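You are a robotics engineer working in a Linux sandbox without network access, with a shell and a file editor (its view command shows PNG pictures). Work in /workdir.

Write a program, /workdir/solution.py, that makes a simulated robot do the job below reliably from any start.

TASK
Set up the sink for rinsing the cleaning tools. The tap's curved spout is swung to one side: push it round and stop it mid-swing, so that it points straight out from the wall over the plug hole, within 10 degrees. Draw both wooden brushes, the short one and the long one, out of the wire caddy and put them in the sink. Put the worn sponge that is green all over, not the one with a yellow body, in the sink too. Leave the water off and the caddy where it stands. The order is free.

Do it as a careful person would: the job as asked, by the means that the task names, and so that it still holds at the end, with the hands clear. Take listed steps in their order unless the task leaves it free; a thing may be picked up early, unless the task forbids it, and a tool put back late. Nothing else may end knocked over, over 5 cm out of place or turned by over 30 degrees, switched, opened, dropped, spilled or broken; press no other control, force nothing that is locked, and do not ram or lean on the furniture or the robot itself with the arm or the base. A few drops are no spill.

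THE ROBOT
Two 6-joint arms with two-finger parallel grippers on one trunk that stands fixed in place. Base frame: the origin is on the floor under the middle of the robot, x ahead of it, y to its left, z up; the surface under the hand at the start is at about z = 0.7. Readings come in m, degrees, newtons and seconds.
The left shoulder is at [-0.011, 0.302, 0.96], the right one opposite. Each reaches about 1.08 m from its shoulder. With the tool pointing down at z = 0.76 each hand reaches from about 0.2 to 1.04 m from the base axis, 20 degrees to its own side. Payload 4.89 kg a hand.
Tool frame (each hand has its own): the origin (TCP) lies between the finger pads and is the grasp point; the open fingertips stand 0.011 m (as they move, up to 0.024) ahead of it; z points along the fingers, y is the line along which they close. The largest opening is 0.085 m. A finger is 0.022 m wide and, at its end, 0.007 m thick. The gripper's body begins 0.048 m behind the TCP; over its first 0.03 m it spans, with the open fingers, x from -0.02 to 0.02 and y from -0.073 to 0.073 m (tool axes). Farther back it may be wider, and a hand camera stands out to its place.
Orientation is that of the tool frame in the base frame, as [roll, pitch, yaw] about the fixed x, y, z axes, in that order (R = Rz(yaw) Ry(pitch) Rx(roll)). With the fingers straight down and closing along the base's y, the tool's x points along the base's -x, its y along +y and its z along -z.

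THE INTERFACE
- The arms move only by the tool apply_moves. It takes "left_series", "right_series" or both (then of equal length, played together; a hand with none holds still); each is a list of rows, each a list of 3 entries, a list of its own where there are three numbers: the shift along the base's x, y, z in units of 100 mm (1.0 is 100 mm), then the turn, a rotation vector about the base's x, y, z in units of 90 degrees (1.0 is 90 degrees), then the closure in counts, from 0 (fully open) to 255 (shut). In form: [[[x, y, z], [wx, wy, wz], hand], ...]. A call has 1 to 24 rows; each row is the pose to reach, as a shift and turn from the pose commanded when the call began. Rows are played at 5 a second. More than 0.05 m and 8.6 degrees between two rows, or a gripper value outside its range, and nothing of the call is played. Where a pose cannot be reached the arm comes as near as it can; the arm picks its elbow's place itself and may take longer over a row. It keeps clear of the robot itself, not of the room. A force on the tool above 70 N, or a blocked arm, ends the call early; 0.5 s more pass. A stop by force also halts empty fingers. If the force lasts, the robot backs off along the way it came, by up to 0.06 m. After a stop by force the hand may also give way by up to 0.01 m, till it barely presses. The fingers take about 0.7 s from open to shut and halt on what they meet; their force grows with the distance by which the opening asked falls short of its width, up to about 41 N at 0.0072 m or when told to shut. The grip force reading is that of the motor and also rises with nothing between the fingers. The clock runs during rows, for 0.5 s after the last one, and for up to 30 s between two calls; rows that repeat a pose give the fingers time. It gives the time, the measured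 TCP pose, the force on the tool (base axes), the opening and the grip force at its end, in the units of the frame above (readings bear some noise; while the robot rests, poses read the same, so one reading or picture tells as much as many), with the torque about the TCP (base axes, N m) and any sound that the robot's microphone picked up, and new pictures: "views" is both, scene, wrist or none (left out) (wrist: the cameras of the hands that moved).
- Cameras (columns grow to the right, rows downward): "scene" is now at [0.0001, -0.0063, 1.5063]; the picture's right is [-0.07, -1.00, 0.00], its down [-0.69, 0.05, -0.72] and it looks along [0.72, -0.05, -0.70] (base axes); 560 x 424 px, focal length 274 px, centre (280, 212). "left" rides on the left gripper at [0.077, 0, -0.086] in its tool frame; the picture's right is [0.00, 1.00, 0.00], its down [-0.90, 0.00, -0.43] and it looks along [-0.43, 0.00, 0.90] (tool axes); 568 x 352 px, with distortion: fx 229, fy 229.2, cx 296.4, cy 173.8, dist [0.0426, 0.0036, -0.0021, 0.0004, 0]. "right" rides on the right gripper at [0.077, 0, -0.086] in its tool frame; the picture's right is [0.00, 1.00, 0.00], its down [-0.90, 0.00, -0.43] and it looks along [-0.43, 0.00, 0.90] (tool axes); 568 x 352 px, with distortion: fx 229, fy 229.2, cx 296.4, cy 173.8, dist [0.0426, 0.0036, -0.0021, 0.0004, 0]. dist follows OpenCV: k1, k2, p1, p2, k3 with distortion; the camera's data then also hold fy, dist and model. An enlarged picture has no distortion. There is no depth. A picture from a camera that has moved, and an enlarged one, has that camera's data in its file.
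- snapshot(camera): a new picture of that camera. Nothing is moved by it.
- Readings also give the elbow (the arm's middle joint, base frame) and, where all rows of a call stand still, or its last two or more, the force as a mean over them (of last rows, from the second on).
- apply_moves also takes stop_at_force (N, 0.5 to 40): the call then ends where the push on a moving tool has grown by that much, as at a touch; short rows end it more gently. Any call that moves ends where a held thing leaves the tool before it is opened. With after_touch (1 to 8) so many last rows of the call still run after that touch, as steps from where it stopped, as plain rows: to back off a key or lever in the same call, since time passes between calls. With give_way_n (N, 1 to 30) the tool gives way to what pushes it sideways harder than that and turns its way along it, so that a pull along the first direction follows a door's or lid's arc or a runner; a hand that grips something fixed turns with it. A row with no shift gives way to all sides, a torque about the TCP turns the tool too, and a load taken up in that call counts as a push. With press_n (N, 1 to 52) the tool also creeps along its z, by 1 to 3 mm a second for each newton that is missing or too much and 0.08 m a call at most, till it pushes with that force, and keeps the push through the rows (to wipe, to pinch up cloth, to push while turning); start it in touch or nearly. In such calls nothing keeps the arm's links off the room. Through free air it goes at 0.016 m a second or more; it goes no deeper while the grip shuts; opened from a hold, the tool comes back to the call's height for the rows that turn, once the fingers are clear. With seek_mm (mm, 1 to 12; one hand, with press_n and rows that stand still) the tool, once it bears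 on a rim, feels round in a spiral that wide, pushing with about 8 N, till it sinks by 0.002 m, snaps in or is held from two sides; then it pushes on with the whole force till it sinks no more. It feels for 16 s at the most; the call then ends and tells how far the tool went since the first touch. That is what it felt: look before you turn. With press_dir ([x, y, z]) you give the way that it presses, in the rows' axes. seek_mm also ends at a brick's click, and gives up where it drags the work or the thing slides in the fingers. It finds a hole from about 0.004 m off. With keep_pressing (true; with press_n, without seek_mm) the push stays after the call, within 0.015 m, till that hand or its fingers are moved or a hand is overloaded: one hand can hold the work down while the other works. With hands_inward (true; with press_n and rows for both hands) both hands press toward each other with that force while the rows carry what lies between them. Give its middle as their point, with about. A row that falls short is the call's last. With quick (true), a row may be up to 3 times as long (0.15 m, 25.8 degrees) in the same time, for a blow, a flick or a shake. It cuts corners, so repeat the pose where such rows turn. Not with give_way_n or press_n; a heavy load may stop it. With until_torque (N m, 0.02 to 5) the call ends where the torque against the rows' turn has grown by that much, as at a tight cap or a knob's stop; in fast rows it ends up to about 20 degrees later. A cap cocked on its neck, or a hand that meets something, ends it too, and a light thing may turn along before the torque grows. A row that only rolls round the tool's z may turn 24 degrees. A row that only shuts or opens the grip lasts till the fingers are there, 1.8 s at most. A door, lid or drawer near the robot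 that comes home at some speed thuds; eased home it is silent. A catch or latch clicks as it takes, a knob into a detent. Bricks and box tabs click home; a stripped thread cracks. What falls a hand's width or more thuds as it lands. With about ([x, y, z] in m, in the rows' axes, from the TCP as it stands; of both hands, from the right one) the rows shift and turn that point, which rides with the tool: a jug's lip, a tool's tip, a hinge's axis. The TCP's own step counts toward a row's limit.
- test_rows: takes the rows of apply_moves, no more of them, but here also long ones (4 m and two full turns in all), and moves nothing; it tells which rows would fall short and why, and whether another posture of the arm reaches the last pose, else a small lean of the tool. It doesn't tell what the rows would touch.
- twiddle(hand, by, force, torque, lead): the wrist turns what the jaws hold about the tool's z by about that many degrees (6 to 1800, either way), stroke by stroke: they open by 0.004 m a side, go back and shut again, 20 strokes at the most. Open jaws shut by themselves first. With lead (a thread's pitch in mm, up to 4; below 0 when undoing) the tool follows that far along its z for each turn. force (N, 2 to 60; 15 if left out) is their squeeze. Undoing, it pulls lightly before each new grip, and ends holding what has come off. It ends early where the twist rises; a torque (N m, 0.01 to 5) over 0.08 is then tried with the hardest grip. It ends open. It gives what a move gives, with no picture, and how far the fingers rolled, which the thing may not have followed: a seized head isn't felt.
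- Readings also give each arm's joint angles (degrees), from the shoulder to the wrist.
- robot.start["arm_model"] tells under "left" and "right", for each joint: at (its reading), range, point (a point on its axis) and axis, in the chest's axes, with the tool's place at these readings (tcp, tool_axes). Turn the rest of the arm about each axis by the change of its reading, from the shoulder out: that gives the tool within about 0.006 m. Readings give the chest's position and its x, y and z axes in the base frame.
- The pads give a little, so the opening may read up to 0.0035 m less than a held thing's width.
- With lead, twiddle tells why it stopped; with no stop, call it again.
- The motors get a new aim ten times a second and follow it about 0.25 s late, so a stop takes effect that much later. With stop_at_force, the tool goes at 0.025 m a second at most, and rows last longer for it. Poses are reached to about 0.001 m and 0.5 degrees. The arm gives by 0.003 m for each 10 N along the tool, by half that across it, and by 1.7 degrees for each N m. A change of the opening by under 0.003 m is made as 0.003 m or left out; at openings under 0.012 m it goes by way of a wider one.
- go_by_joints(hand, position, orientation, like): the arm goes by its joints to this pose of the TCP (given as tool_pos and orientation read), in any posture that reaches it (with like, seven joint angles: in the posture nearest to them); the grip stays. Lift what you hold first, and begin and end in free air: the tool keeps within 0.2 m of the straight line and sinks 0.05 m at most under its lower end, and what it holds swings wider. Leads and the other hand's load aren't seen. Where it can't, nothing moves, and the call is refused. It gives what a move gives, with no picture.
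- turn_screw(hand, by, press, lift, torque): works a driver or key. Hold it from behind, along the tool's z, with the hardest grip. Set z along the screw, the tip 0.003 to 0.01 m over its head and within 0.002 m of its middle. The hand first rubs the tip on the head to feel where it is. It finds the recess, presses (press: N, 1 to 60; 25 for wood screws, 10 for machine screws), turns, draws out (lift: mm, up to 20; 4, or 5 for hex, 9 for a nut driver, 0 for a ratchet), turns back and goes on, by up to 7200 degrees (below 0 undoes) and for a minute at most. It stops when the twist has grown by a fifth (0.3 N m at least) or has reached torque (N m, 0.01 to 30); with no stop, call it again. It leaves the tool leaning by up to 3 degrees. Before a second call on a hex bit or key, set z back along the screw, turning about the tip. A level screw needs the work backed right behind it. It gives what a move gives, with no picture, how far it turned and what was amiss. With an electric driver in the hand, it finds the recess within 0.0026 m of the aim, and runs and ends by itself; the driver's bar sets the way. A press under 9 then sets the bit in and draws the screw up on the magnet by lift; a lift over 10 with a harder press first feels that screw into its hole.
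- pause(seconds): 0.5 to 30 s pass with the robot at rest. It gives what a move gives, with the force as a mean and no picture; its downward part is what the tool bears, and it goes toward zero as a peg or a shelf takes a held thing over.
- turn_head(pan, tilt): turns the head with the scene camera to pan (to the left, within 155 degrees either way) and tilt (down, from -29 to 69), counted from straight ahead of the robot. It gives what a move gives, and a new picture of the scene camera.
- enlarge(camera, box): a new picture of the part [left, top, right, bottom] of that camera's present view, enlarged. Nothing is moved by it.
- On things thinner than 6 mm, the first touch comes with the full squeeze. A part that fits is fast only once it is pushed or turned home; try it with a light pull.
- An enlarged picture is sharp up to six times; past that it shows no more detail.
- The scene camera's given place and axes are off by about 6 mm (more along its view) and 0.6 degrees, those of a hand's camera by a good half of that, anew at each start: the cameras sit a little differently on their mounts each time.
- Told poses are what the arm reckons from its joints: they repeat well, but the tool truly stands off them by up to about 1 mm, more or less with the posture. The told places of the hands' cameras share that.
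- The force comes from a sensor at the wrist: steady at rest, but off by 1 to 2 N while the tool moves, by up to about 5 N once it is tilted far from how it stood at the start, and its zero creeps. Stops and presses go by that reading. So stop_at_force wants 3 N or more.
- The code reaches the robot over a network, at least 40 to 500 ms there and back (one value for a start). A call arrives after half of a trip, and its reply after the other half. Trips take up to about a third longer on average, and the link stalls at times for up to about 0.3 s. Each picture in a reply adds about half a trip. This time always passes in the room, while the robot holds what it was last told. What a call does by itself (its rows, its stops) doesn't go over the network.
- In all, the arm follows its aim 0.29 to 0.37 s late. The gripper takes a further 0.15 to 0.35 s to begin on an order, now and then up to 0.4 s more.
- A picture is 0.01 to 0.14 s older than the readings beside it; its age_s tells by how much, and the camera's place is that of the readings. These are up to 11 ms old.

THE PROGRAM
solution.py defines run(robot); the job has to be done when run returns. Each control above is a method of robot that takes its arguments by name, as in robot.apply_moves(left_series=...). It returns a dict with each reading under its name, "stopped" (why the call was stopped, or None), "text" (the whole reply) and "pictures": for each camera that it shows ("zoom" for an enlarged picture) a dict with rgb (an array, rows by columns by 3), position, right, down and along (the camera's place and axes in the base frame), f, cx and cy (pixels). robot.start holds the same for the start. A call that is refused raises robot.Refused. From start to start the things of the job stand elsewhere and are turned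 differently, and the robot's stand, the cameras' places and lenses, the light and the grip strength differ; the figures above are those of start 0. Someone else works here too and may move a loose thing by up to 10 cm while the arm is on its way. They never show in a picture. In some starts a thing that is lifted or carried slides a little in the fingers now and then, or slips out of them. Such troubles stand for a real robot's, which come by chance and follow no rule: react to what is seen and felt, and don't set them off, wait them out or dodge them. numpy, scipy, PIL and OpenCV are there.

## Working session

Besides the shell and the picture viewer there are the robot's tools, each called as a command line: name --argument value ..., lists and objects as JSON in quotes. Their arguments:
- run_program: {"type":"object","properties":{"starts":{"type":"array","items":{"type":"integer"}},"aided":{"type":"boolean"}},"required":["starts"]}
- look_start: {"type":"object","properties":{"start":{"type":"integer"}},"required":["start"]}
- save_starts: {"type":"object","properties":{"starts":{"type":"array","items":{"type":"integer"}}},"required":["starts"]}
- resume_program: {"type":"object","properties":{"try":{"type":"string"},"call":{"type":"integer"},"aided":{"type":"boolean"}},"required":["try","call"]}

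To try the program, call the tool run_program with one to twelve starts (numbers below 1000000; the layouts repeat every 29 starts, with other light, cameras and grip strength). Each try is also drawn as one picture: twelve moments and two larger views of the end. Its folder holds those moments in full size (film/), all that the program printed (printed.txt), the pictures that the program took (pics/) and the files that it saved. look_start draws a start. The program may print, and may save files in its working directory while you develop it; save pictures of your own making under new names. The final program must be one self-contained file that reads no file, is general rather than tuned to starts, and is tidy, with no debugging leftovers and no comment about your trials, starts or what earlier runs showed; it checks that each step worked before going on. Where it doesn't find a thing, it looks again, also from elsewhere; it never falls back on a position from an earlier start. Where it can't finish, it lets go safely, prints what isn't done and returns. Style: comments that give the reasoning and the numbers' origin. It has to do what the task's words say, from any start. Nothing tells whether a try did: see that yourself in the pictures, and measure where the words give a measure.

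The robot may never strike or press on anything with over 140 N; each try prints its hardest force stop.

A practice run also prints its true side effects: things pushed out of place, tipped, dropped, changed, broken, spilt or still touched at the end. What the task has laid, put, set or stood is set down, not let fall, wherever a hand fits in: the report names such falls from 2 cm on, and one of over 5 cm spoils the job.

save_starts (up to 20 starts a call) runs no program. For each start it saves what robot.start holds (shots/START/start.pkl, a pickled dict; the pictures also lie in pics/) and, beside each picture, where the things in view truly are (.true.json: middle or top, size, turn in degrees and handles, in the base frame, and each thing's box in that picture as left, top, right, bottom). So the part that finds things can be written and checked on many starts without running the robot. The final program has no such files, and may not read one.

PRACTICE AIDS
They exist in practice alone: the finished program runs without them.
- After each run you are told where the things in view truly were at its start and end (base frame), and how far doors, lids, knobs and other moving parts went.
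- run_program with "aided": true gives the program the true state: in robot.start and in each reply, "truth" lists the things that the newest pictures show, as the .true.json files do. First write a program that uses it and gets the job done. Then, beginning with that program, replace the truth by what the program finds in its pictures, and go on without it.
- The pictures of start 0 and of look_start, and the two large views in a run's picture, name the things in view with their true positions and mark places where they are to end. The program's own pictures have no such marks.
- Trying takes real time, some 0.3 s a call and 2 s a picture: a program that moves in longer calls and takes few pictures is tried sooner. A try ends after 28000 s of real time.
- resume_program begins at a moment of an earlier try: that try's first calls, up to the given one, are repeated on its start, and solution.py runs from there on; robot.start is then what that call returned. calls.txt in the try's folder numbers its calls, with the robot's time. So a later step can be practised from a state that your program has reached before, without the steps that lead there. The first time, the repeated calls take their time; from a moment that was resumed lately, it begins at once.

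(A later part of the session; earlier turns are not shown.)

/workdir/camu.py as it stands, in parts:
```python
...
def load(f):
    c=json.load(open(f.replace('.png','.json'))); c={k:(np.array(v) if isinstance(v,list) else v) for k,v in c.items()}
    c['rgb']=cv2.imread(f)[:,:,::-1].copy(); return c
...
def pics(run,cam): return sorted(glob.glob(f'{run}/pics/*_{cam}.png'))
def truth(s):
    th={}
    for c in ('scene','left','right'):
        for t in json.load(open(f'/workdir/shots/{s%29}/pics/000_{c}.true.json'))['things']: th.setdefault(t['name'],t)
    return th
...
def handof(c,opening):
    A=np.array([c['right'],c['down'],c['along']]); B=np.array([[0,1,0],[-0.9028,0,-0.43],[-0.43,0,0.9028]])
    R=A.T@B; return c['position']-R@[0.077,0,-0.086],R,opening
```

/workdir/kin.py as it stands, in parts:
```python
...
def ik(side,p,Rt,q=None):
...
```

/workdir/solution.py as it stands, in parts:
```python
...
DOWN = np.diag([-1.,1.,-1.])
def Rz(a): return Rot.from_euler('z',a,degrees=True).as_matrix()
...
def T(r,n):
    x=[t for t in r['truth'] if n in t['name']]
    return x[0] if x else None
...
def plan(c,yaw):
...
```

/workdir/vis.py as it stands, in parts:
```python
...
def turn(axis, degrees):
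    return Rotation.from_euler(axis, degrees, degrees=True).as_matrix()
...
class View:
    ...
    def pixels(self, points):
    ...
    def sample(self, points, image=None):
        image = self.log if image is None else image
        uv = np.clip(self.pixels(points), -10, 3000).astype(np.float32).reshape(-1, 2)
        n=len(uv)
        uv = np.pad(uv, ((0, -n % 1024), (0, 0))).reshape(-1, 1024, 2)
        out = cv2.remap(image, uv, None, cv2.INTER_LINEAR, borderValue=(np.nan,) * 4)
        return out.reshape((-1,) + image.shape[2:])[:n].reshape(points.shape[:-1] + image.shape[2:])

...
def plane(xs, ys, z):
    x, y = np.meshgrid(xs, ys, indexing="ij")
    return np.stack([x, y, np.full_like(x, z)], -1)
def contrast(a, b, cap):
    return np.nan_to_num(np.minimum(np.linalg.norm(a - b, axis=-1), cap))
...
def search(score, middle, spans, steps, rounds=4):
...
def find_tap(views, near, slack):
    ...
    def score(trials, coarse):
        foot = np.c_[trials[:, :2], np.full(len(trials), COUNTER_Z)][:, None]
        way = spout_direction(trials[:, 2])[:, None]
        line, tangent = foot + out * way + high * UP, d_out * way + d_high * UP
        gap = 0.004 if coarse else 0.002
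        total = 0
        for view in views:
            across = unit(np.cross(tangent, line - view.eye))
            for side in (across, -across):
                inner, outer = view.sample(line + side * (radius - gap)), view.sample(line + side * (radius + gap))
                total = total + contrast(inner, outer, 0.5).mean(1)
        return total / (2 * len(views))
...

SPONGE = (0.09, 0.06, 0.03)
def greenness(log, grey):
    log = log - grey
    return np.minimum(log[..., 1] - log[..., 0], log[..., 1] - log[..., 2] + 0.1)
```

```bash
cd /workdir; python3 - <<'E'
s=open('vis.py').read()
s=s[:s.index('def greenness')]
s+='''
def greenness(log):
    return np.minimum(log[..., 1] - log[..., 0], log[..., 1] - log[..., 2] + 0.05)

def spot_sponges(view, xs, ys, floor):
    grid = plane(xs, ys, floor + SPONGE[2])
    top = view.sample(grid)
    seen = ~np.isnan(top[..., 0])
    if seen.sum() < 100:
        return []
    top = np.nan_to_num(top - np.median(top[seen], 0))
    green = cv2.blur(np.clip(greenness(top), -0.1, 0.3), (10, 10))
    yellow = cv2.dilate(cv2.blur(np.minimum(top[..., 0], top[..., 1]) - top[..., 2], (3, 3)), np.ones((29, 29)))
    found = []
    for _ in range(3):
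        i = np.unravel_index(green.argmax(), green.shape)
        found.append((grid[i], green[i], yellow[i]))
        green[np.linalg.norm(grid - grid[i], axis=-1) < 0.08] = -1
    return found

def fit_sponge(view, near, floor, slack):
    length, width, height = SPONGE
    along = np.linspace(-0.75, 0.75, 6)
    rim = np.array([(s * length / 2, t * width / 2, s, 0) for s in (-1, 1) for t in along[1:-1] * 1.5] + [(t * length / 2, s * width / 2, 0, s) for s in (-1, 1) for t in along])
    face = plane(along * length / 2, along[1:-1] * 1.5 * width / 2, 0).reshape(-1, 3)[:, :2]
    def score(trials, coarse):
        c, s = np.cos(np.radians(trials[:, 2:])), np.sin(np.radians(trials[:, 2:]))
        def turned(p):
            return np.stack([c * p[:, 0] - s * p[:, 1], s * p[:, 0] + c * p[:, 1], 0 * c * p[:, 0]], -1)
        middle = np.c_[trials[:, :2], np.full(len(trials), floor + height)][:, None]
        edge, normal = middle + turned(rim[:, :2]), turned(rim[:, 2:])
        edge[..., 2] -= (height - 0.003) * (((view.eye - edge) * normal).sum(-1) > 0)
        gap = 0.005 if coarse else 0.003
        inner, outer = view.sample(edge - gap * normal), view.sample(edge + gap * normal)
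        step = np.nan_to_num(np.clip(greenness(inner) - greenness(outer), -0.1, 0.15)).mean(1)
        fill = np.nan_to_num(np.clip(greenness(view.sample(middle + turned(face))) - grey, -0.1, 0.15)).mean(1)
        return step + 0.5 * fill + 0.15 * contrast(inner, outer, 0.4).mean(1)
    around = view.sample(plane(near[0] + np.arange(-0.12, 0.12, 0.01), near[1] + np.arange(-0.12, 0.12, 0.01), floor))
    grey = np.nanmedian(greenness(around))
    best, value = search(score, (near[0], near[1], 0), (slack, slack, 85), (0.005, 0.005, 10))
    return np.r_[best[:2], floor + height / 2], best[2], value
'''
open('vis.py','w').write(s)
E
cat > t_sp.py <<'E'
from vis import *
import camu,time
np.set_printoptions(precision=4,suppress=True,linewidth=200)
def tr(s):
    t=camu.truth(s)['worn stained sponge']; C=np.array(t['corners'])[:,:2]; e=max([C[1]-C[0],C[2]-C[1]],key=np.linalg.norm)
    return np.array(t['centre']),np.degrees(np.arctan2(e[1],e[0]))
E=[]
for s in range(40):
    v=View(camu.load(f'shots/{s}/pics/000_scene.png')); c,yaw=tr(s)
    f=spot_sponges(v,np.arange(0.18,0.92,0.005),np.arange(-1.2,1.0,0.005),0.9)
    m=[x for x in f if np.linalg.norm(x[0][:2]-c[:2])<0.04]; oth=[(x[0][:2].round(2),round(float(x[1]),2),round(float(x[2]),2)) for x in f if np.linalg.norm(x[0][:2]-c[:2])>=0.04 and x[1]>0.08]
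    p,a,val=fit_sponge(v,m[0][0],0.9,0.03)
    E.append([m[0][1],m[0][2],*(p-c)[:2],(a-yaw+90)%180-90,val])
    if oth: print(s,oth)
E=np.array(E); print(E.mean(0),E.std(0),E.min(0),E.max(0),sep='\n')
for s in (1,2,5,12,19,23):
    fs=camu.pics(f'runs/007_start{s}','left'); c,yaw=tr(s); out=[]
    for k in (1,2):
        q=camu.load(fs[k]); v=View(q,camu.handof(q,0.085)); t=time.time()
        p,a,val=fit_sponge(v,c+[0.02,0.02,0],0.9,0.13); out+=[(p-c)[:2],round((a-yaw+90)%180-90,1),round(val,2)]
    print(s,*out,round(time.time()-t,1))
E
python3 t_sp.py
```

```text
2 [(array([ 0.48, -1.2 ]), 0.3, 0.52), (array([ 0.6, -1.2]), 0.16, 0.58)]
3 [(array([ 0.66, -1.18]), 0.18, 0.61), (array([0.39, 0.3 ]), 0.08, 0.12)]
4 [(array([ 0.6 , -1.19]), 0.16, 0.65), (array([0.46, 0.32]), 0.12, 0.12)]
5 [(array([0.37, 0.34]), 0.08, 0.16)]Traceback (most recent call last):
  File "/workdir/t_sp.py", line 12, in <module>
    p,a,val=fit_sponge(v,m[0][0],0.9,0.03)
                         ~^^^
IndexError: list index out of range
```

```bash
cd /workdir; cat > t_sp2.py <<'E'
from vis import *
import camu
ims=[]
for s in (3,4,6,2,12,20):
    v=View(camu.load(f'shots/{s}/pics/000_scene.png'))
    grid=plane(np.arange(0.92,0.18,-0.004),np.arange(1.0,-1.3,-0.004),0.93); top=v.sample(grid); seen=~np.isnan(top[...,0]); 
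    im=np.nan_to_num(np.exp(top)*1.4).clip(0,255).astype(np.uint8); top=np.nan_to_num(top-np.median(top[seen],0))
    g=(np.clip(greenness(top),0,0.3)*850).astype(np.uint8); ims.append(np.vstack([im,np.dstack([g]*3)]))
cv2.imwrite('v/a.png',np.vstack([np.hstack(ims[:3]),np.hstack(ims[3:])])[:,:,::-1])
E
python3 t_sp2.py
```

```text
(no output)
```

View /workdir/v/a.png

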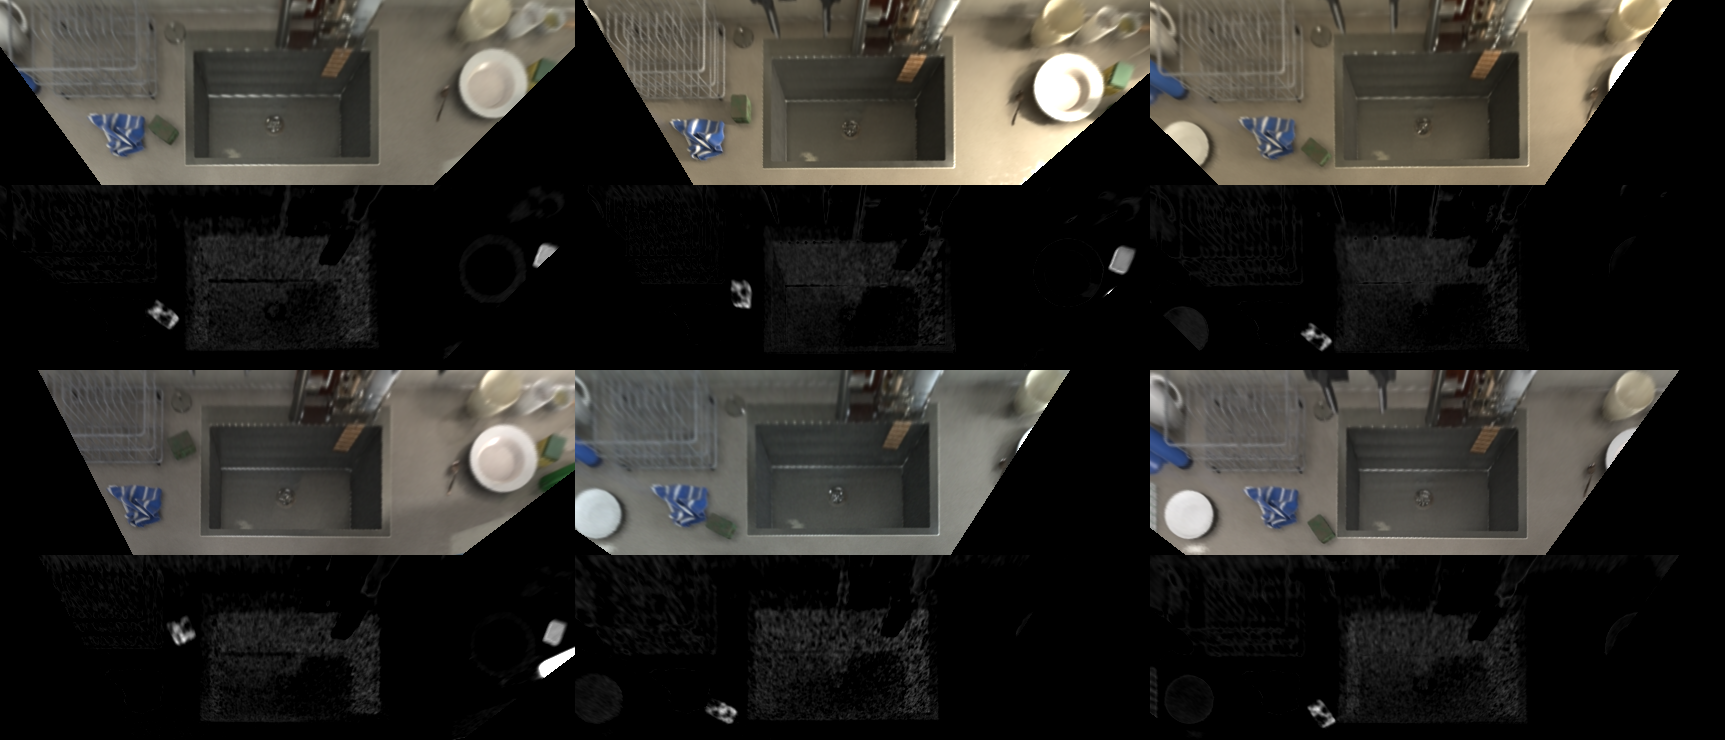

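```bash
cd /workdir; sed -i 's/-0.1, 0.3), (10, 10))/-0.1, 0.25), (15, 15))/; s/axis=-1) < 0.08\] = -1/axis=-1) < 0.12] = -1/; s/for _ in range(3):/for _ in range(4):/' vis.py; python3 - <<'E'
s=open('/workdir/t_sp.py').read()
s=s.replace("oth=[(x[0][:2].round(2),round(float(x[1]),2),round(float(x[2]),2)) for x in f if np.linalg.norm(x[0][:2]-c[:2])>=0.04 and x[1]>0.08]","oth=[(x[0][:2].round(2),round(float(x[1]),2),round(float(x[2]),2),round(fit_sponge(v,x[0],0.9,0.03)[2],2)) for x in f if np.linalg.norm(x[0][:2]-c[:2])>=0.04]; O+=[o for o in oth if o[0][1]>-0.9]; oth=[o for o in oth if o[0][1]<-0.9 and s<12]").replace("E=[]","E=[];O=[]").replace("E=np.array(E);","print('others',np.max([o[1:] for o in O],0));E=np.array(E);")
open('/workdir/t_sp.py','w').write(s)
E
python3 t_sp.py
```

```text
2 [(array([ 0.47, -1.2 ]), 0.21, 0.44, 0.16), (array([ 0.6, -1.2]), 0.08, 0.58, 0.13)]
3 [(array([ 0.65, -1.2 ]), 0.15, 0.59, 0.11)]
4 [(array([ 0.61, -1.2 ]), 0.16, 0.65, 0.13)]
7 [(array([ 0.64, -1.14]), 0.08, 0.64, 0.08)]
8 [(array([ 0.49, -1.2 ]), 0.25, 0.5, 0.23), (array([ 0.61, -1.17]), 0.15, 0.56, 0.14)]
11 [(array([ 0.65, -1.12]), 0.04, 0.61, 0.05)]Traceback (most recent call last):
  File "/workdir/t_sp.py", line 12, in <module>
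    p,a,val=fit_sponge(v,m[0][0],0.9,0.03)
                         ~^^^
IndexError: list index out of range
```

```bash
cd /workdir; sed -i 's/^    p,a,val=fit_sponge(v,m\[0\]\[0\],0.9,0.03)/    if not m: print("MISS",s,c,[(x[0][:2].round(2),round(float(x[1]),3)) for x in f]); continue\n&/' t_sp.py; python3 t_sp.py | tail -16
```

```text
MISS 16 [0.62  0.328 0.916] [(array([0.59, 0.28]), 0.092), (array([0.61, 0.13]), 0.035), (array([ 0.63, -0.08]), 0.028), (array([0.55, 0.02]), 0.024)]
MISS 17 [0.419 0.367 0.916] [(array([0.39, 0.33]), 0.076), (array([0.66, 0.22]), 0.044), (array([0.66, 0.09]), 0.042), (array([ 0.64, -0.09]), 0.038)]
MISS 18 [0.481 0.338 0.916] [(array([ 0.62, -1.2 ]), 0.123), (array([0.45, 0.31]), 0.098), (array([ 0.55, -0.39]), 0.045), (array([0.64, 0.03]), 0.044)]
MISS 23 [0.754 0.363 0.917] [(array([0.73, 0.3 ]), 0.087), (array([0.7 , 0.08]), 0.04), (array([0.6 , 0.01]), 0.038), (array([0.62, 0.17]), 0.037)]
MISS 37 [0.572 0.31  0.916] [(array([0.54, 0.28]), 0.068), (array([ 0.57, -0.16]), 0.048), (array([ 0.57, -0.03]), 0.045), (array([0.67, 0.04]), 0.037)]
others [0.1  0.36 0.15]
[ 0.0938  0.1476  0.0001  0.0033 -0.6526  0.1385]
[0.0189 0.0239 0.0069 0.0077 2.6396 0.0171]
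[  0.0548   0.1154  -0.0122  -0.0094 -11.8214   0.0997]
[0.1318 0.2052 0.0144 0.0161 4.867  0.1696]
1 [-0.0094 -0.0006] -2.8 0.14 [-0.01   -0.0012] -0.3 0.15 0.2
2 [-0.0025  0.0081] -0.1 0.15 [-0.0019  0.0069] -0.1 0.16 0.2
5 [-0.0025 -0.0013] -1.0 0.16 [-0.0025 -0.0031] 0.3 0.16 0.2
12 [-0.0019 -0.0025] -0.9 0.17 [-0.0013 -0.0025] -0.9 0.18 0.2
19 [-0.0044 -0.005 ] -1.9 0.14 [-0.005   0.0006] 0.6 0.13 0.2
23 [-0.0119 -0.015 ] 1.9 0.13 [-0.0025 -0.0012] 0.7 0.16 0.2
```

```bash
cd /workdir; cat > t_sp3.py <<'E'
from vis import *
import camu,time
def tr(s):
    t=camu.truth(s)['worn stained sponge']; C=np.array(t['corners'])[:,:2]; e=max([C[1]-C[0],C[2]-C[1]],key=np.linalg.norm)
    return np.array(t['centre']),np.degrees(np.arctan2(e[1],e[0]))
def draw(im,v,p,a,col,sc):
    for z in (-0.014,0.014):
        P=p+np.array([[1,1,0],[1,-1,0],[-1,-1,0],[-1,1,0]])*[0.045,0.03,0]@turn('z',a).T+[0,0,z]
        cv2.polylines(im,[((v.pixels(P)+0.5)*sc).astype(np.int32)],True,col,1)
ims=[]
for s in (1,2,5,12,19,23):
    fs=camu.pics(f'runs/007_start{s}','left'); c,yaw=tr(s)
    q=camu.load(fs[1]); v=View(q,camu.handof(q,0.085))
    p,a,val=fit_sponge(v,c+[0.02,0.02,0],0.9,0.13)
    im=cv2.resize((v.rgb*1.6).clip(0,255).astype(np.uint8),None,fx=2,fy=2,interpolation=cv2.INTER_CUBIC); draw(im,v,p,a,(255,0,0),2); draw(im,v,c,yaw,(255,255,0),2)
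    g=cv2.resize(np.dstack([np.nan_to_num(np.clip(greenness(v.log)+0.15,0,0.4)*630)]*3).astype(np.uint8),None,fx=2,fy=2)
    ims.append(np.vstack([im[130:450,440:740],g[130:450,440:740]]))
cv2.imwrite('v/a.png',np.hstack(ims)[:,:,::-1])
E
python3 t_sp3.py
```

```text
(no output)
```

View /workdir/v/a.png

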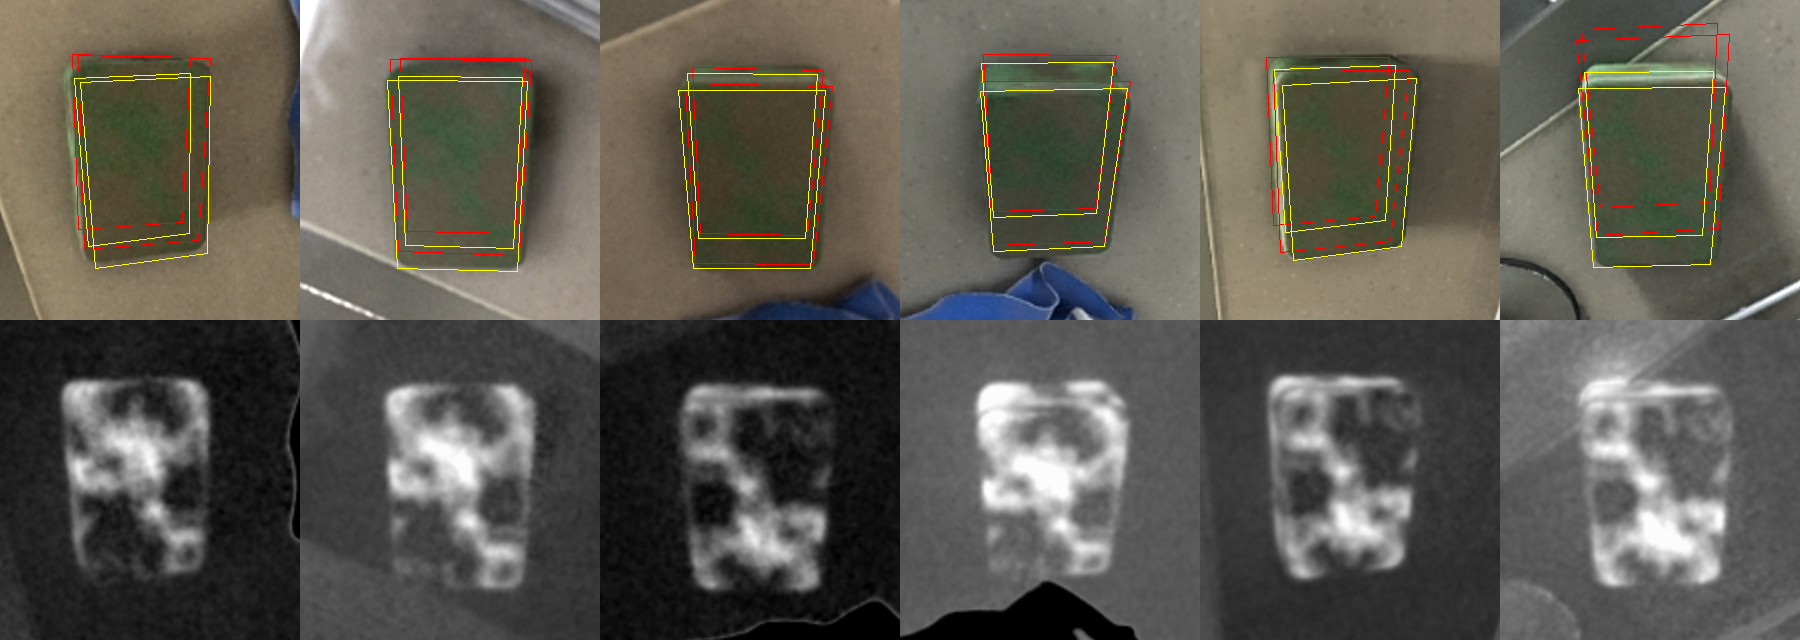

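```bash
cd /workdir; python3 - <<'E'
s=open('/workdir/vis.py').read()
s=s.replace("return step + 0.5 * fill + 0.15 * contrast(inner, outer, 0.4).mean(1)","return 0.5 * step + 0.7 * fill + 0.5 * contrast(inner, outer, 0.25).mean(1)")
s=s.replace("gap = 0.005 if coarse else 0.003","gap = 0.004 if coarse else 0.002")
s=s.replace("grid = plane(xs, ys, floor + SPONGE[2])","grid = plane(xs, ys, floor + SPONGE[2] / 2)")
s=s.replace("SPONGE = (0.09, 0.06, 0.03)","SPONGE = (0.092, 0.061, 0.03)")
s=s.replace("(0.005, 0.005, 10))","(0.004, 0.004, 7.5))")
open('/workdir/vis.py','w').write(s)
E
python3 t_sp.py | tail -14
```

```text
11 [(array([ 0.66, -1.15]), 0.05, 0.62, 0.08)]
MISS 16 [0.62  0.328 0.916] [(array([0.61, 0.29]), 0.094), (array([0.62, 0.13]), 0.034), (array([ 0.64, -0.08]), 0.027), (array([0.57, 0.02]), 0.024)]
MISS 23 [0.754 0.363 0.917] [(array([0.75, 0.31]), 0.09), (array([0.72, 0.08]), 0.04), (array([0.62, 0.01]), 0.039), (array([ 0.73, -1.18]), 0.039)]
others [0.09 0.36 0.17]
[ 0.095   0.1495  0.0002  0.0037 -0.1171  0.1758]
[0.0196 0.0234 0.0077 0.0076 2.6422 0.0221]
[ 0.056   0.1139 -0.014  -0.0105 -6.5967  0.1218]
[0.1353 0.2081 0.018  0.0185 8.3089 0.2141]
1 [-0.005  0.   ] 1.2 0.2 [-0.005  -0.0005] -0.6 0.19 0.5
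2 [-0.0005  0.005 ] 1.1 0.2 [0.0015 0.0005] 1.1 0.2 0.4
5 [-0.002  0.   ] 0.6 0.2 [-0.001  0.001] -0.4 0.2 0.4
12 [-0.0015 -0.001 ] -0.6 0.2 [0.004  0.0095] -0.6 0.21 0.4
19 [-0.0035  0.003 ] -1.9 0.2 [-0.0015 -0.0005] -0.0 0.19 0.4
23 [-0.003   0.0015] 1.3 0.19 [-0.002   0.0005] 0.3 0.19 0.5
```

```bash
cd /workdir; cat > main.py <<'E'
"""Set up the sink for rinsing: centre the spout, lay both brushes and the green sponge in the bowl.

The head camera finds the sink and the sponge roughly. Whatever is touched is first measured from
close by with a hand camera, by fitting its outline to the pictures. Lengths are in metres and angles
in degrees, in the base frame. The sizes of things were measured by triangulation in such pictures.
"""
from collections import namedtuple

import cv2
import numpy as np
from scipy.spatial.transform import Rotation

UP = np.array([0.0, 0.0, 1.0])
FINGERS_DOWN = np.diag([-1.0, 1.0, -1.0])
WIDE_OPEN = 0.085

COUNTER_Z, BOWL_Z = 0.90, 0.70
BOWL = ((-0.22, 0.22), (-0.365, 0.365))
RIM = ((-0.245, 0.305), (-0.40, 0.40))
SPOUT_REACH, SPOUT_HEAD_RADIUS, SPOUT_HEAD_Z = 0.192, 0.015, 1.12
SPONGE = (0.092, 0.061, 0.03)

Brush = namedtuple("Brush", "name radius grip_z free plate_z below tip_over lane")
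BRUSHES = (Brush("short brush", 0.008, 1.002, 0.032, 0.976, 0.085, 9, -0.22),
           Brush("long brush", 0.0065, 1.032, 0.04, 0.995, 0.118, 0, -0.12))


class Trouble(Exception):
    """A step did not go as planned."""


class Slipped(Trouble):
    """The held thing has left the fingers."""


def turn(axis, degrees):
    return Rotation.from_euler(axis, degrees, degrees=True).as_matrix()


def unit(v):
    return v / np.maximum(np.linalg.norm(v, axis=-1, keepdims=True), 1e-9)


def ramp(value, low, high):
    return np.clip((value - low) / (high - low), 0, 1)


def plane(xs, ys, z):
    x, y = np.meshgrid(xs, ys, indexing="ij")
    return np.stack([x, y, np.full_like(x, z)], -1)


def heading(degrees):
    a = np.radians(degrees)
    return np.stack([np.cos(a), np.sin(a), np.zeros_like(a)], -1)


# ---------------------------------------------------------------- seeing

class View:
    def __init__(self, picture, hand=None):
        self.eye = np.array(picture["position"], float)
        self.axes = np.array([picture[k] for k in ("right", "down", "along")], float)
        self.f = np.array([picture["f"], picture.get("fy", picture["f"])])
        self.centre = np.array([picture["cx"], picture["cy"]])
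        self.dist = np.array(picture.get("dist", np.zeros(5)), float)
        self.log = np.log(cv2.GaussianBlur(np.asarray(picture["rgb"], np.float32), (0, 0), 0.8) + 6)
        if hand is not None:
            self.blank_fingers(hand)

    def blank_fingers(self, hand):
        inner = hand.width / 2
        tip = 0.025 - 0.013 * (hand.width / WIDE_OPEN) ** 2
        root = tip - 0.041
        pad = 0.012, ((inner - 0.001, tip), (inner + 0.009, tip), (inner - 0.001, root), (inner + 0.022, root))
        link = 0.02, ((inner + 0.002, root), (inner + 0.022, root), (inner + 0.035, -0.06), (0.02, -0.07))
        for half, outline in (pad, link):
            for side in (-1, 1):
                corners = np.array([(x, side * y, z) for x in (-half, half) for y, z in outline])
                hull = cv2.convexHull(self.pixels(hand.position + corners @ hand.rotation.T).astype(np.int32))
                cv2.fillConvexPoly(self.log, hull, (np.nan,) * 3)

    def pixels(self, points):
        q = (points - self.eye) @ self.axes.T
        depth = np.maximum(q[..., 2], 1e-3)
        x, y = q[..., 0] / depth, q[..., 1] / depth
        k1, k2, p1, p2, k3 = self.dist
        r = x * x + y * y
        gain = 1 + r * (k1 + r * (k2 + r * k3))
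        bent = (x * gain + 2 * p1 * x * y + p2 * (r + 2 * x * x), y * gain + p1 * (r + 2 * y * y) + 2 * p2 * x * y)
        return np.clip(np.stack(bent, -1) * self.f + self.centre, -1e4, 1e4)

    def sample(self, points):
        pixels = self.pixels(points).astype(np.float32).reshape(-1, 2)
        block = np.pad(pixels, ((0, -len(pixels) % 1024), (0, 0))).reshape(-1, 1024, 2)
        colours = cv2.remap(self.log, block, None, cv2.INTER_LINEAR, borderValue=(np.nan,) * 3)
        return colours.reshape(-1, 3)[:len(pixels)].reshape(points.shape)


def contrast(a, b, cap):
    return np.nan_to_num(np.minimum(np.linalg.norm(a - b, axis=-1), cap))


def woodness(log):
    red, yellow = log[..., 0] - log[..., 1], log[..., 1] - log[..., 2]
    return np.nan_to_num(ramp(red, 0.03, 0.1) * ramp(red, 0.5, 0.36) * ramp(yellow, 0.06, 0.14))


def greenness(log):
    return np.minimum(log[..., 1] - log[..., 0], log[..., 1] - log[..., 2] + 0.05)


def search(score, middle, spans, steps):
    middle, steps = np.array(middle, float), np.array(steps, float)
    reach = np.ceil(np.array(spans) / steps - 1e-6).astype(int)
    for level in range(4):
        grid = np.stack(np.meshgrid(*[np.arange(-n, n + 1) for n in reach], indexing="ij"), -1)
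        trials = middle + grid.reshape(-1, len(middle)) * steps
        values = np.concatenate([score(trials[i:i + 2000], level == 0) for i in range(0, len(trials), 2000)])
        middle, steps, reach = trials[values.argmax()], steps / 2, np.where(reach > 0, 3, 0)
    return middle, float(values.max())


def fit_sink(view):
    cell = 0.004
    flat = plane(np.arange(0.0, 1.2, cell), np.arange(-1.0, 1.0, cell), COUNTER_Z)
    best = (None, None, 0)
    for yaw in np.arange(-15, 15.1, 0.5):
        grid = flat @ turn("z", yaw).T
        top = view.sample(grid).mean(-1)
        score = 0
        for axis in (0, 1):
            step = np.nan_to_num(np.clip(np.roll(top, 1, axis) - np.roll(top, -1, axis), -0.3, 0.3))
            for box in (BOWL, RIM):
                low, high = box[1 - axis]
                size = [1, 1]
                size[axis] = round((high - low) / cell)
                line = np.abs(cv2.blur(step, tuple(size)))
                line = cv2.GaussianBlur(cv2.dilate(line, np.ones((3, 3))), (0, 0), 1)
                for side in box[axis]:
                    shift = (-round(side / cell), -round((low + high) / 2 / cell))
                    score = score + np.roll(line, shift, (axis, 1 - axis)) / 8
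        i = np.unravel_index(score.argmax(), score.shape)
        if score[i] > best[2]:
            best = (grid[i] * (1, 1, 0), yaw, score[i])
    return best


def fit_tap(views, near, slack):
    column = [(0, z, 0, 1, np.interp(z, (0, 0.175), (0.0286, 0.012))) for z in np.linspace(0.015, 0.25, 11)]
    bend = SPOUT_REACH / 2
    arch = [(bend * (1 - np.cos(a)), 0.254 + bend * np.sin(a), np.sin(a), np.cos(a), 0.012)
            for a in np.radians(np.linspace(10, 170, 12))]
    head = [(SPOUT_REACH, z, 0, 1, SPOUT_HEAD_RADIUS) for z in np.linspace(0.2, 0.255, 8)]
    out, high, slope_out, slope_high, radius = np.array(column + arch + head).T[..., None]

    def score(trials, coarse):
        foot = np.c_[trials[:, :2], np.full(len(trials), COUNTER_Z)][:, None]
        way = -heading(trials[:, 2])[:, None]
        line, tangent = foot + out * way + high * UP, slope_out * way + slope_high * UP
        gap = 0.004 if coarse else 0.002
        total = 0
        for view in views:
            across = unit(np.cross(tangent, line - view.eye))
            for side in (across, -across):
                inner, outer = view.sample(line + side * (radius - gap)), view.sample(line + side * (radius + gap))
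                total = total + contrast(inner, outer, 0.5).mean(1)
        return total / (2 * len(views))

    best, value = search(score, (near[0], near[1], 0), (slack, slack, 75), (0.008, 0.005, 2.5))
    return np.r_[best[:2], 0], best[2], value


def handle_score(views, middle, axis, radius, length, coarse):
    gap = 0.0035 if coarse else 0.002
    line = middle[:, None] + np.linspace(-length / 2, length / 2, 9)[:, None] * axis[:, None]
    score = 1
    for view in views:
        across = unit(np.cross(axis[:, None], line - view.eye))
        for side in (across, -across):
            inner, outer = view.sample(line + side * (radius - gap)), view.sample(line + side * (radius + gap))
            brighter = np.nan_to_num(np.clip(inner[..., 1] - outer[..., 1], 0, 0.8))
            score = score * (woodness(inner) * brighter).mean(1)
    return score ** (0.5 / len(views))


def fit_standing(views, brush, near, slack):
    def score(trials, coarse):
        middle = np.c_[trials[:, :2], np.full(len(trials), brush.grip_z)]
        axis = unit(np.c_[trials[:, 2:], np.ones(len(trials))])
        return handle_score(views, middle, axis, brush.radius, brush.free, coarse) * (1 - 0.3 * trials[:, 2] ** 2)

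    best, value = search(score, (near[0], near[1], 0, 0), (*slack, 0.2, 0.45), (0.006, 0.003, 0.2, 0.15))
    return np.r_[best[:2], brush.grip_z], unit(np.r_[best[2:], 1]), value


def fit_lying(views, brush, near, slack):
    def score(trials, coarse):
        middle = np.c_[trials[:, :2], np.full(len(trials), near[2])]
        return handle_score(views, middle, heading(trials[:, 2]), brush.radius, 0.07, coarse)

    best, value = search(score, (near[0], near[1], 0), (*slack, 87), (0.005, 0.005, 6))
    return np.r_[best[:2], near[2]], best[2], value


def green_patches(view, xs, ys, floor):
    grid = plane(xs, ys, floor + SPONGE[2] / 2)
    top = view.sample(grid)
    seen = ~np.isnan(top[..., 0])
    if not seen.any():
        return []
    top = np.nan_to_num(top - np.median(top[seen], 0))
    green = cv2.blur(np.clip(greenness(top), -0.1, 0.25), (15, 15))
    yellow = cv2.blur(np.minimum(top[..., 0], top[..., 1]) - top[..., 2], (3, 3))
    green[cv2.dilate(yellow, np.ones((29, 29))) > 0.35] = 0
    patches = []
    while green.max() > 0.035 and len(patches) < 4:
        i = np.unravel_index(green.argmax(), green.shape)
        patches.append(grid[i])
        green[np.linalg.norm(grid - grid[i], axis=-1) < 0.12] = 0
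    return patches


def fit_sponge(view, near, floor, slack):
    length, width, height = SPONGE
    xs, ys = np.linspace(-0.38, 0.38, 6) * length, np.linspace(-0.34, 0.34, 4) * width
    rim = np.array([(s * length / 2, y, s, 0) for s in (-1, 1) for y in ys]
                   + [(x, s * width / 2, 0, s) for s in (-1, 1) for x in xs])
    face = plane(xs, ys, 0).reshape(-1, 3)
    reach = np.arange(-0.15, 0.15, 0.01)
    around = greenness(view.sample(plane(near[0] + reach, near[1] + reach, floor)))
    if np.isnan(around).all():
        return near, 0, 0
    grey = np.nanmedian(around)

    def score(trials, coarse):
        along, across = heading(trials[:, 2])[:, None], heading(trials[:, 2] + 90)[:, None]
        middle = np.c_[trials[:, :2], np.full(len(trials), floor + height)][:, None]
        top = middle + face[:, :1] * along + face[:, 1:2] * across
        edge = middle + rim[:, :1] * along + rim[:, 1:2] * across
        normal = rim[:, 2:3] * along + rim[:, 3:] * across
        edge[..., 2] -= 0.9 * height * (((view.eye - edge) * normal).sum(-1) > 0)
        gap = 0.004 if coarse else 0.002
        inner, outer = view.sample(edge - gap * normal), view.sample(edge + gap * normal)
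        step = np.nan_to_num(np.clip(greenness(inner) - greenness(outer), -0.1, 0.15))
        fill = np.nan_to_num(np.clip(greenness(view.sample(top)) - grey, -0.1, 0.15))
        return 0.5 * step.mean(1) + 0.7 * fill.mean(1) + 0.5 * contrast(inner, outer, 0.25).mean(1)

    best, value = search(score, (near[0], near[1], 0), (slack, slack, 85), (0.004, 0.004, 7.5))
    return np.r_[best[:2], floor + height / 2], (best[2] + 90) % 180 - 90, value


# ---------------------------------------------------------------- moving

class Hand:
    def __init__(self, robot, side):
        self.robot, self.side = robot, side
        self.sign = 1 if side == "left" else -1
        self.closure = 0
        self.read(robot.start)

    def read(self, reply):
        self.position = np.array(reply[self.side + "_tool_pos"], float)
        self.rotation = turn("xyz", reply[self.side + "_orientation"])
        self.width = reply[self.side + "_grip_width"]
        self.squeeze = reply[self.side + "_gripper_force"]

    def shoulder_angle(self, position, rotation):
        wrist = position - 0.242 * rotation[:, 2]
        ahead, inward = wrist[0] - 0.06, 0.42 - self.sign * wrist[1]
        return np.degrees(np.arctan2(inward, ahead) - np.arcsin(min(1, 0.134 / np.hypot(ahead, inward))))

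    def row(self, position, rotation):
        swing = Rotation.from_matrix(rotation @ self.rotation.T).as_rotvec(degrees=True)
        return [((position - self.position) * 10).tolist(), (swing / 90).tolist(), self.closure]

    def play(self, rows, **options):
        reply = self.robot.apply_moves(**{self.side + "_series": rows}, **options)
        self.read(reply)
        return reply["stopped"]

    def move(self, *way, step=0.035, touch=None):
        poses, (here, facing) = [], (self.position, self.rotation)
        for position, rotation in way:
            swing = Rotation.from_matrix(rotation @ facing.T).as_rotvec(degrees=True)
            count = int(max(np.linalg.norm(position - here) / step, np.linalg.norm(swing) / 7)) + 1
            poses += [(here + (position - here) * t, Rotation.from_rotvec(swing * t, degrees=True).as_matrix() @ facing)
                      for t in np.arange(1, count + 1) / count]
            here, facing = position, rotation
        if min(self.shoulder_angle(*pose) for pose in poses) < -21:
            raise Trouble(f"the {self.side} shoulder would meet the counter")
        for first in range(0, len(poses), 24):
            options = {"stop_at_force": touch} if touch else {}
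            stopped = self.play([self.row(*pose) for pose in poses[first:first + 24]], **options)
            if stopped and touch and "as much as was asked" in stopped:
                return True
            if stopped:
                raise Trouble(stopped)
        if np.linalg.norm(self.position - here) > 0.008:
            raise Trouble(f"the {self.side} hand fell short of its pose")
        return False

    def shift(self, by, **options):
        return self.move((self.position + by, self.rotation), **options)

    def grip(self, opening):
        self.closure = round(255 * (1 - opening / WIDE_OPEN))
        self.play([self.row(self.position, self.rotation)] * 2)

    def look(self, at=None):
        view = View(self.robot.snapshot(camera=self.side)["pictures"][self.side], self)
        if at is None:
            return view
        half = np.array([142, 88])
        middle = np.clip(view.pixels(at), half, half * 3).astype(int)
        box = [*(middle - half).tolist(), *(middle + half).tolist()]
        return View(self.robot.enlarge(camera=self.side, box=box)["pictures"]["zoom"], self)


# ---------------------------------------------------------------- the job

class Job:
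    def __init__(self, robot):
        self.robot = robot
        self.left, self.right = Hand(robot, "left"), Hand(robot, "right")
        self.sink = self.yaw = self.tap = None

    def at(self, ahead, left, z):
        return self.sink + turn("z", self.yaw) @ (ahead, left, z)

    def facing(self, pitch, yaw=0):
        return turn("z", self.yaw + yaw) @ turn("y", -pitch) @ FINGERS_DOWN

    def park(self, hand):
        hand.move((np.array([0.45, hand.sign * 0.32, 1.27]), FINGERS_DOWN))

    def head_views(self):
        for pan, tilt in ((0, 45), (25, 48), (-25, 48)):
            yield View(self.robot.turn_head(pan=pan, tilt=tilt)["pictures"]["scene"])

    def find_sink(self):
        for view in self.head_views():
            middle, yaw, value = fit_sink(view)
            note("sink", middle, yaw, value)
            if value > 0.125:
                self.sink, self.yaw = middle, yaw
                return
        raise Trouble("the sink is not in sight")

    def measure_spout(self):
        hand, views = self.right, []
        for left, z in ((-0.12, 1.13), (0.03, 1.13), (-0.05, 1.17)):
            hand.move((self.at(-0.02, left, z), self.facing(70)))
            views.append(hand.look())
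            if len(views) > 1:
                near, slack = (self.at(0.26, 0, 0), 0.05) if self.tap is None else (self.tap, 0)
                foot, angle, value = fit_tap(views, near, slack)
                note("tap", foot, angle, value)
                if value > 0.26:
                    self.tap = foot
                    self.sink = self.sink + heading(self.yaw + 90) * ((foot - self.sink) @ heading(self.yaw + 90))
                    return angle - self.yaw
        raise Trouble("the tap is not in sight")

    def centre_spout(self):
        hand, rotation = self.right, self.facing(70)

        def astride(angle, back=0.0, aside=0.0):
            head = self.tap - SPOUT_REACH * heading(self.yaw + angle) + SPOUT_HEAD_Z * UP
            return head + rotation @ (0, aside, -back), rotation

        hand.grip(WIDE_OPEN)
        for _ in range(3):
            angle = self.measure_spout()
            if abs(angle) < 4:
                return
            hand.move(astride(angle, back=0.06))
            if hand.move(astride(angle), touch=6):
                hand.move(astride(angle, back=0.06))
                continue
            aside = np.sign(angle) * (WIDE_OPEN / 2 - SPOUT_HEAD_RADIUS - 0.001)
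            hand.move(*[astride(a, aside=aside) for a in np.linspace(angle, 0, 11)], touch=15)
            hand.shift(-aside * rotation[:, 1], step=0.01)
            hand.shift(-0.07 * rotation[:, 2])
        raise Trouble("the spout does not stay over the plug hole")

    def find_standing(self, brush):
        hand = self.right
        near = self.tap + turn("z", self.yaw) @ (0.02, -0.19, brush.grip_z)
        views = []
        hand.move((self.at(0.07, -0.17, 1.10), self.facing(66)))
        for yaw in (2, -22, -10):
            rotation = self.facing(66, yaw)
            hand.move((near - 0.13 * rotation[:, 2] + 0.01 * UP, rotation))
            views.append(hand.look(near))
            if len(views) > 1:
                middle, axis, value = fit_standing(views, brush, near, (0.08, 0.09))
                note("standing", brush.name, middle - self.tap, axis, value)
                if value > 0.45:
                    return middle, axis
        return None

    def draw(self, brush, middle, axis):
        hand = self.right
        local = turn("z", -self.yaw) @ axis
        roll = np.clip(-np.degrees(np.arctan2(local[1], local[2])), -15, 15)
        rotation = turn("z", self.yaw) @ turn("x", roll) @ turn("y", -66) @ FINGERS_DOWN
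        hand.grip(0.05)
        hand.move((middle - 0.07 * rotation[:, 2], rotation))
        _, _, value = fit_standing([hand.look()], brush, middle, (0, 0.003))
        note("check", value)
        if hand.move((middle - 0.004 * rotation[:, 2], rotation), touch=6):
            raise Trouble(f"the fingers met something in front of the {brush.name}")
        hand.grip(0)
        note("grip", hand.width, hand.squeeze)
        if not 0.009 < hand.width < 0.021:
            raise Trouble(f"the fingers missed the {brush.name}")
        swing = turn("z", self.yaw) @ turn("y", -brush.tip_over) @ turn("x", -roll) @ turn("z", -self.yaw)
        hole = middle - axis * (brush.grip_z - brush.plate_z) / axis[2]
        local = np.array([np.clip(local[0], -0.3, 0.3), -np.sin(np.radians(roll)), 1])
        axis = swing @ turn("z", self.yaw) @ unit(local)
        start = hole + swing @ (hand.position - hole) + 0.015 * axis
        clear = brush.below - (brush.grip_z - brush.plate_z) + 0.02
        hand.move((start, swing @ rotation), (start + clear * axis, swing @ rotation), step=0.008)
        note("drawn", hand.width, hand.squeeze)
        hand.look()
        return hand.rotation.T @ axis

    def set_down(self, hand, spot, rotation, opening):
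        hand.move((spot + 0.98 * UP, rotation), (spot + 0.83 * UP, rotation))
        hand.look()
        touched = hand.move((spot + (BOWL_Z + 0.005) * UP, rotation), touch=4)
        note("down", touched, hand.position, hand.width, hand.squeeze)
        hand.grip(opening)
        hand.move((spot + 1.0 * UP, rotation))

    def move_brush(self, brush):
        hand = self.right
        hand.grip(WIDE_OPEN)
        found = self.find_standing(brush)
        if found is None:
            raise Trouble(f"the {brush.name} is not in sight")
        held = self.draw(brush, *found)
        hand.shift(-0.08 * heading(self.yaw) + 0.01 * UP, step=0.02)
        pitch = np.degrees(np.arctan2(held[2], -held[0])) + 6
        spot = self.at(-0.04, brush.lane, 0)
        note("pitch", pitch)
        self.set_down(hand, spot, self.facing(pitch), 0.055)
        note("lying", fit_lying([hand.look()], brush, spot + (BOWL_Z + 0.02) * UP, (0.1, 0.05)))

    def plan_pinch(self, hand, middle, yaw, floor):
        hull = np.array([(sx * x, sy * y, z) for x, y, z in ((0.011, 0.052, 0.011), (0.02, 0.073, -0.048))
                         for sx in (-1, 1) for sy in (-1, 1)] + [(0.1, -0.025, -0.07), (0.1, 0.025, -0.07)])
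        outward = hand.sign * heading(self.yaw + 90)
        plans = []
        for spin in ((yaw + 90) % 180 - 90, (yaw + 90) % 180 + 90, (yaw + 90) % 180 - 270):
            for pitch in range(-35, 36, 5):
                for roll in range(-18, 19, 3):
                    rotation = turn("xyz", (roll, pitch, spin)) @ FINGERS_DOWN
                    parts = hull @ rotation.T
                    position = np.r_[middle[:2], floor + 0.009 - parts[:4, 2].min()]
                    shoulder = min(hand.shoulder_angle(position - back * rotation[:, 2], rotation) for back in (0, 0.12))
                    if shoulder > -18 and abs(shoulder + hand.sign * spin) < 160:
                        overhang = max((parts @ outward).max(), 0.052)
                        cost = 4000 * overhang + 0.05 * pitch ** 2 + 0.2 * roll ** 2 + 0.1 * abs(spin)
                        plans.append((cost, position, rotation, spin))
        if not plans:
            raise Trouble("it lies out of the hand's reach")
        return min(plans, key=lambda plan: plan[0])[1:]

    def spot_sponge(self):
        for view in self.head_views():
            patches = green_patches(view, self.sink[0] + np.arange(-0.34, 0.4, 0.005),
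                                    self.sink[1] + np.arange(-0.8, 0.8, 0.005), COUNTER_Z)
            fits = [fit_sponge(view, patch, COUNTER_Z, 0.05) for patch in patches]
            note("spot", fits)
            for middle, yaw, value in fits:
                if value > 0.11:
                    return middle, yaw
        raise Trouble("the green sponge is not in sight")

    def move_sponge(self):
        hand = self.left
        hand.grip(WIDE_OPEN)
        middle, yaw = self.spot_sponge()
        back = 0.13
        for _ in range(8):
            position, rotation, spin = self.plan_pinch(hand, middle, yaw, COUNTER_Z)
            hand.move((position - back * rotation[:, 2], rotation))
            before = middle
            middle, yaw, value = fit_sponge(hand.look(), middle, COUNTER_Z, 0.13)
            note("sponge", back, middle, yaw, value)
            if value < 0.14:
                raise Trouble("the sponge is no longer where it was seen")
            if np.linalg.norm(middle - before) > 0.02:
                back = 0.13
            elif back > 0.1:
                back = 0.06
            else:
                break
        position[:2] = middle[:2]
        if hand.move((position, rotation), touch=5):
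            note("touch", hand.position, position)
        hand.grip(0.038)
        note("grip", hand.width, hand.squeeze)
        hand.shift(-0.08 * rotation[:, 2], step=0.015)
        note("lifted", hand.width, hand.squeeze)
        hand.look()
        spot = self.at(-0.04, 0.16, 0)
        self.set_down(hand, spot, turn("z", spin) @ FINGERS_DOWN, WIDE_OPEN)
        note("in sink", fit_sponge(hand.look(), spot, BOWL_Z, 0.1))


def run(robot):
    job = Job(robot)
    job.park(job.left)
    job.park(job.right)
    job.find_sink()
    job.centre_spout()
    for brush in BRUSHES:
        job.move_brush(brush)
    job.park(job.right)
    job.move_sponge()
    job.park(job.left)
E
cat > dev.py <<'E'


_LOG = open("log.txt", "w")
def _fmt(a):
    if isinstance(a, np.ndarray): return str(np.round(a, 4).tolist())
    if isinstance(a, (float, np.floating)): return "%.4g" % a
    if isinstance(a, (tuple, list)): return "(" + ", ".join(map(_fmt, a)) + ")"
    return str(a)
def note(*a):
    _LOG.write(" ".join(map(_fmt, a)) + "\n"); _LOG.flush()
_run = run
class _Spy:
    def __init__(self, robot): self._r = robot; self._n = 0; self._c = open("trace.txt", "w"); self._t = {}
    def __getattr__(self, name):
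        f = getattr(self._r, name)
        if name in ("start", "Refused"): return f
        def call(**kw):
            r = f(**kw); self._n += 1
            side = "left" if "left_series" in kw else "right"
            if isinstance(r, dict) and "clock" in r and name == "apply_moves":
                extra = [l for l in r["text"].split("\n") if not l.startswith(("left", "right", "chest", "head", "clock"))]
                self._c.write(_fmt([self._n, side, r["clock"], r[side + "_tool_pos"], r[side + "_orientation"], r[side + "_ft_force"], r[side + "_grip_width"], r[side + "_gripper_force"], r[side + "_joint angles"][0], extra]) + "\n")
                if r["stopped"] and "as much as" not in r["stopped"]: note("STOP", self._n, r["clock"], r["stopped"], extra)
                elif any("sound" in l or "heard" in l for l in extra): note("SOUND", self._n, extra)
            for t in (r.get("truth") or []) if isinstance(r, dict) else []:
                if ("brush" in t["name"] or "worn" in t["name"]):
                    s = (t["centre"], t.get("tilt"), t.get("yaw"))
                    if self._t.get(t["name"]) != s: self._t[t["name"]] = s; self._c.write("      %d %s %s\n" % (self._n, t["name"][:6], s))
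            self._c.flush()
            return r
        return call
def run(robot):
    _run(_Spy(robot))
E
cat main.py dev.py > solution.py; python3 - <<'E'
from kin import *
np.set_printoptions(precision=1,suppress=True)
for side,p in (('left',[0.5,0.3,0.93]),('right',[0.5,-0.3,0.93])):
    for y in (0,60): print(side,y,ik(side,np.array(p),Rz(y)@DOWN))
E
```

```text
left 0 (array([ -1.8,   0.9, 122. , 122.9,  90. ,  -1.8]), True)
left 60 (array([ -1.8,   0.9, 122. , 122.9,  90. ,  58.2]), True)
right 0 (array([ -1.8,   0.9, 122. , 122.9,  90. ,  -1.8]), True)
right 60 (array([ -1.8,   0.9, 122. , 122.9,  90. , -61.8]), True)
```

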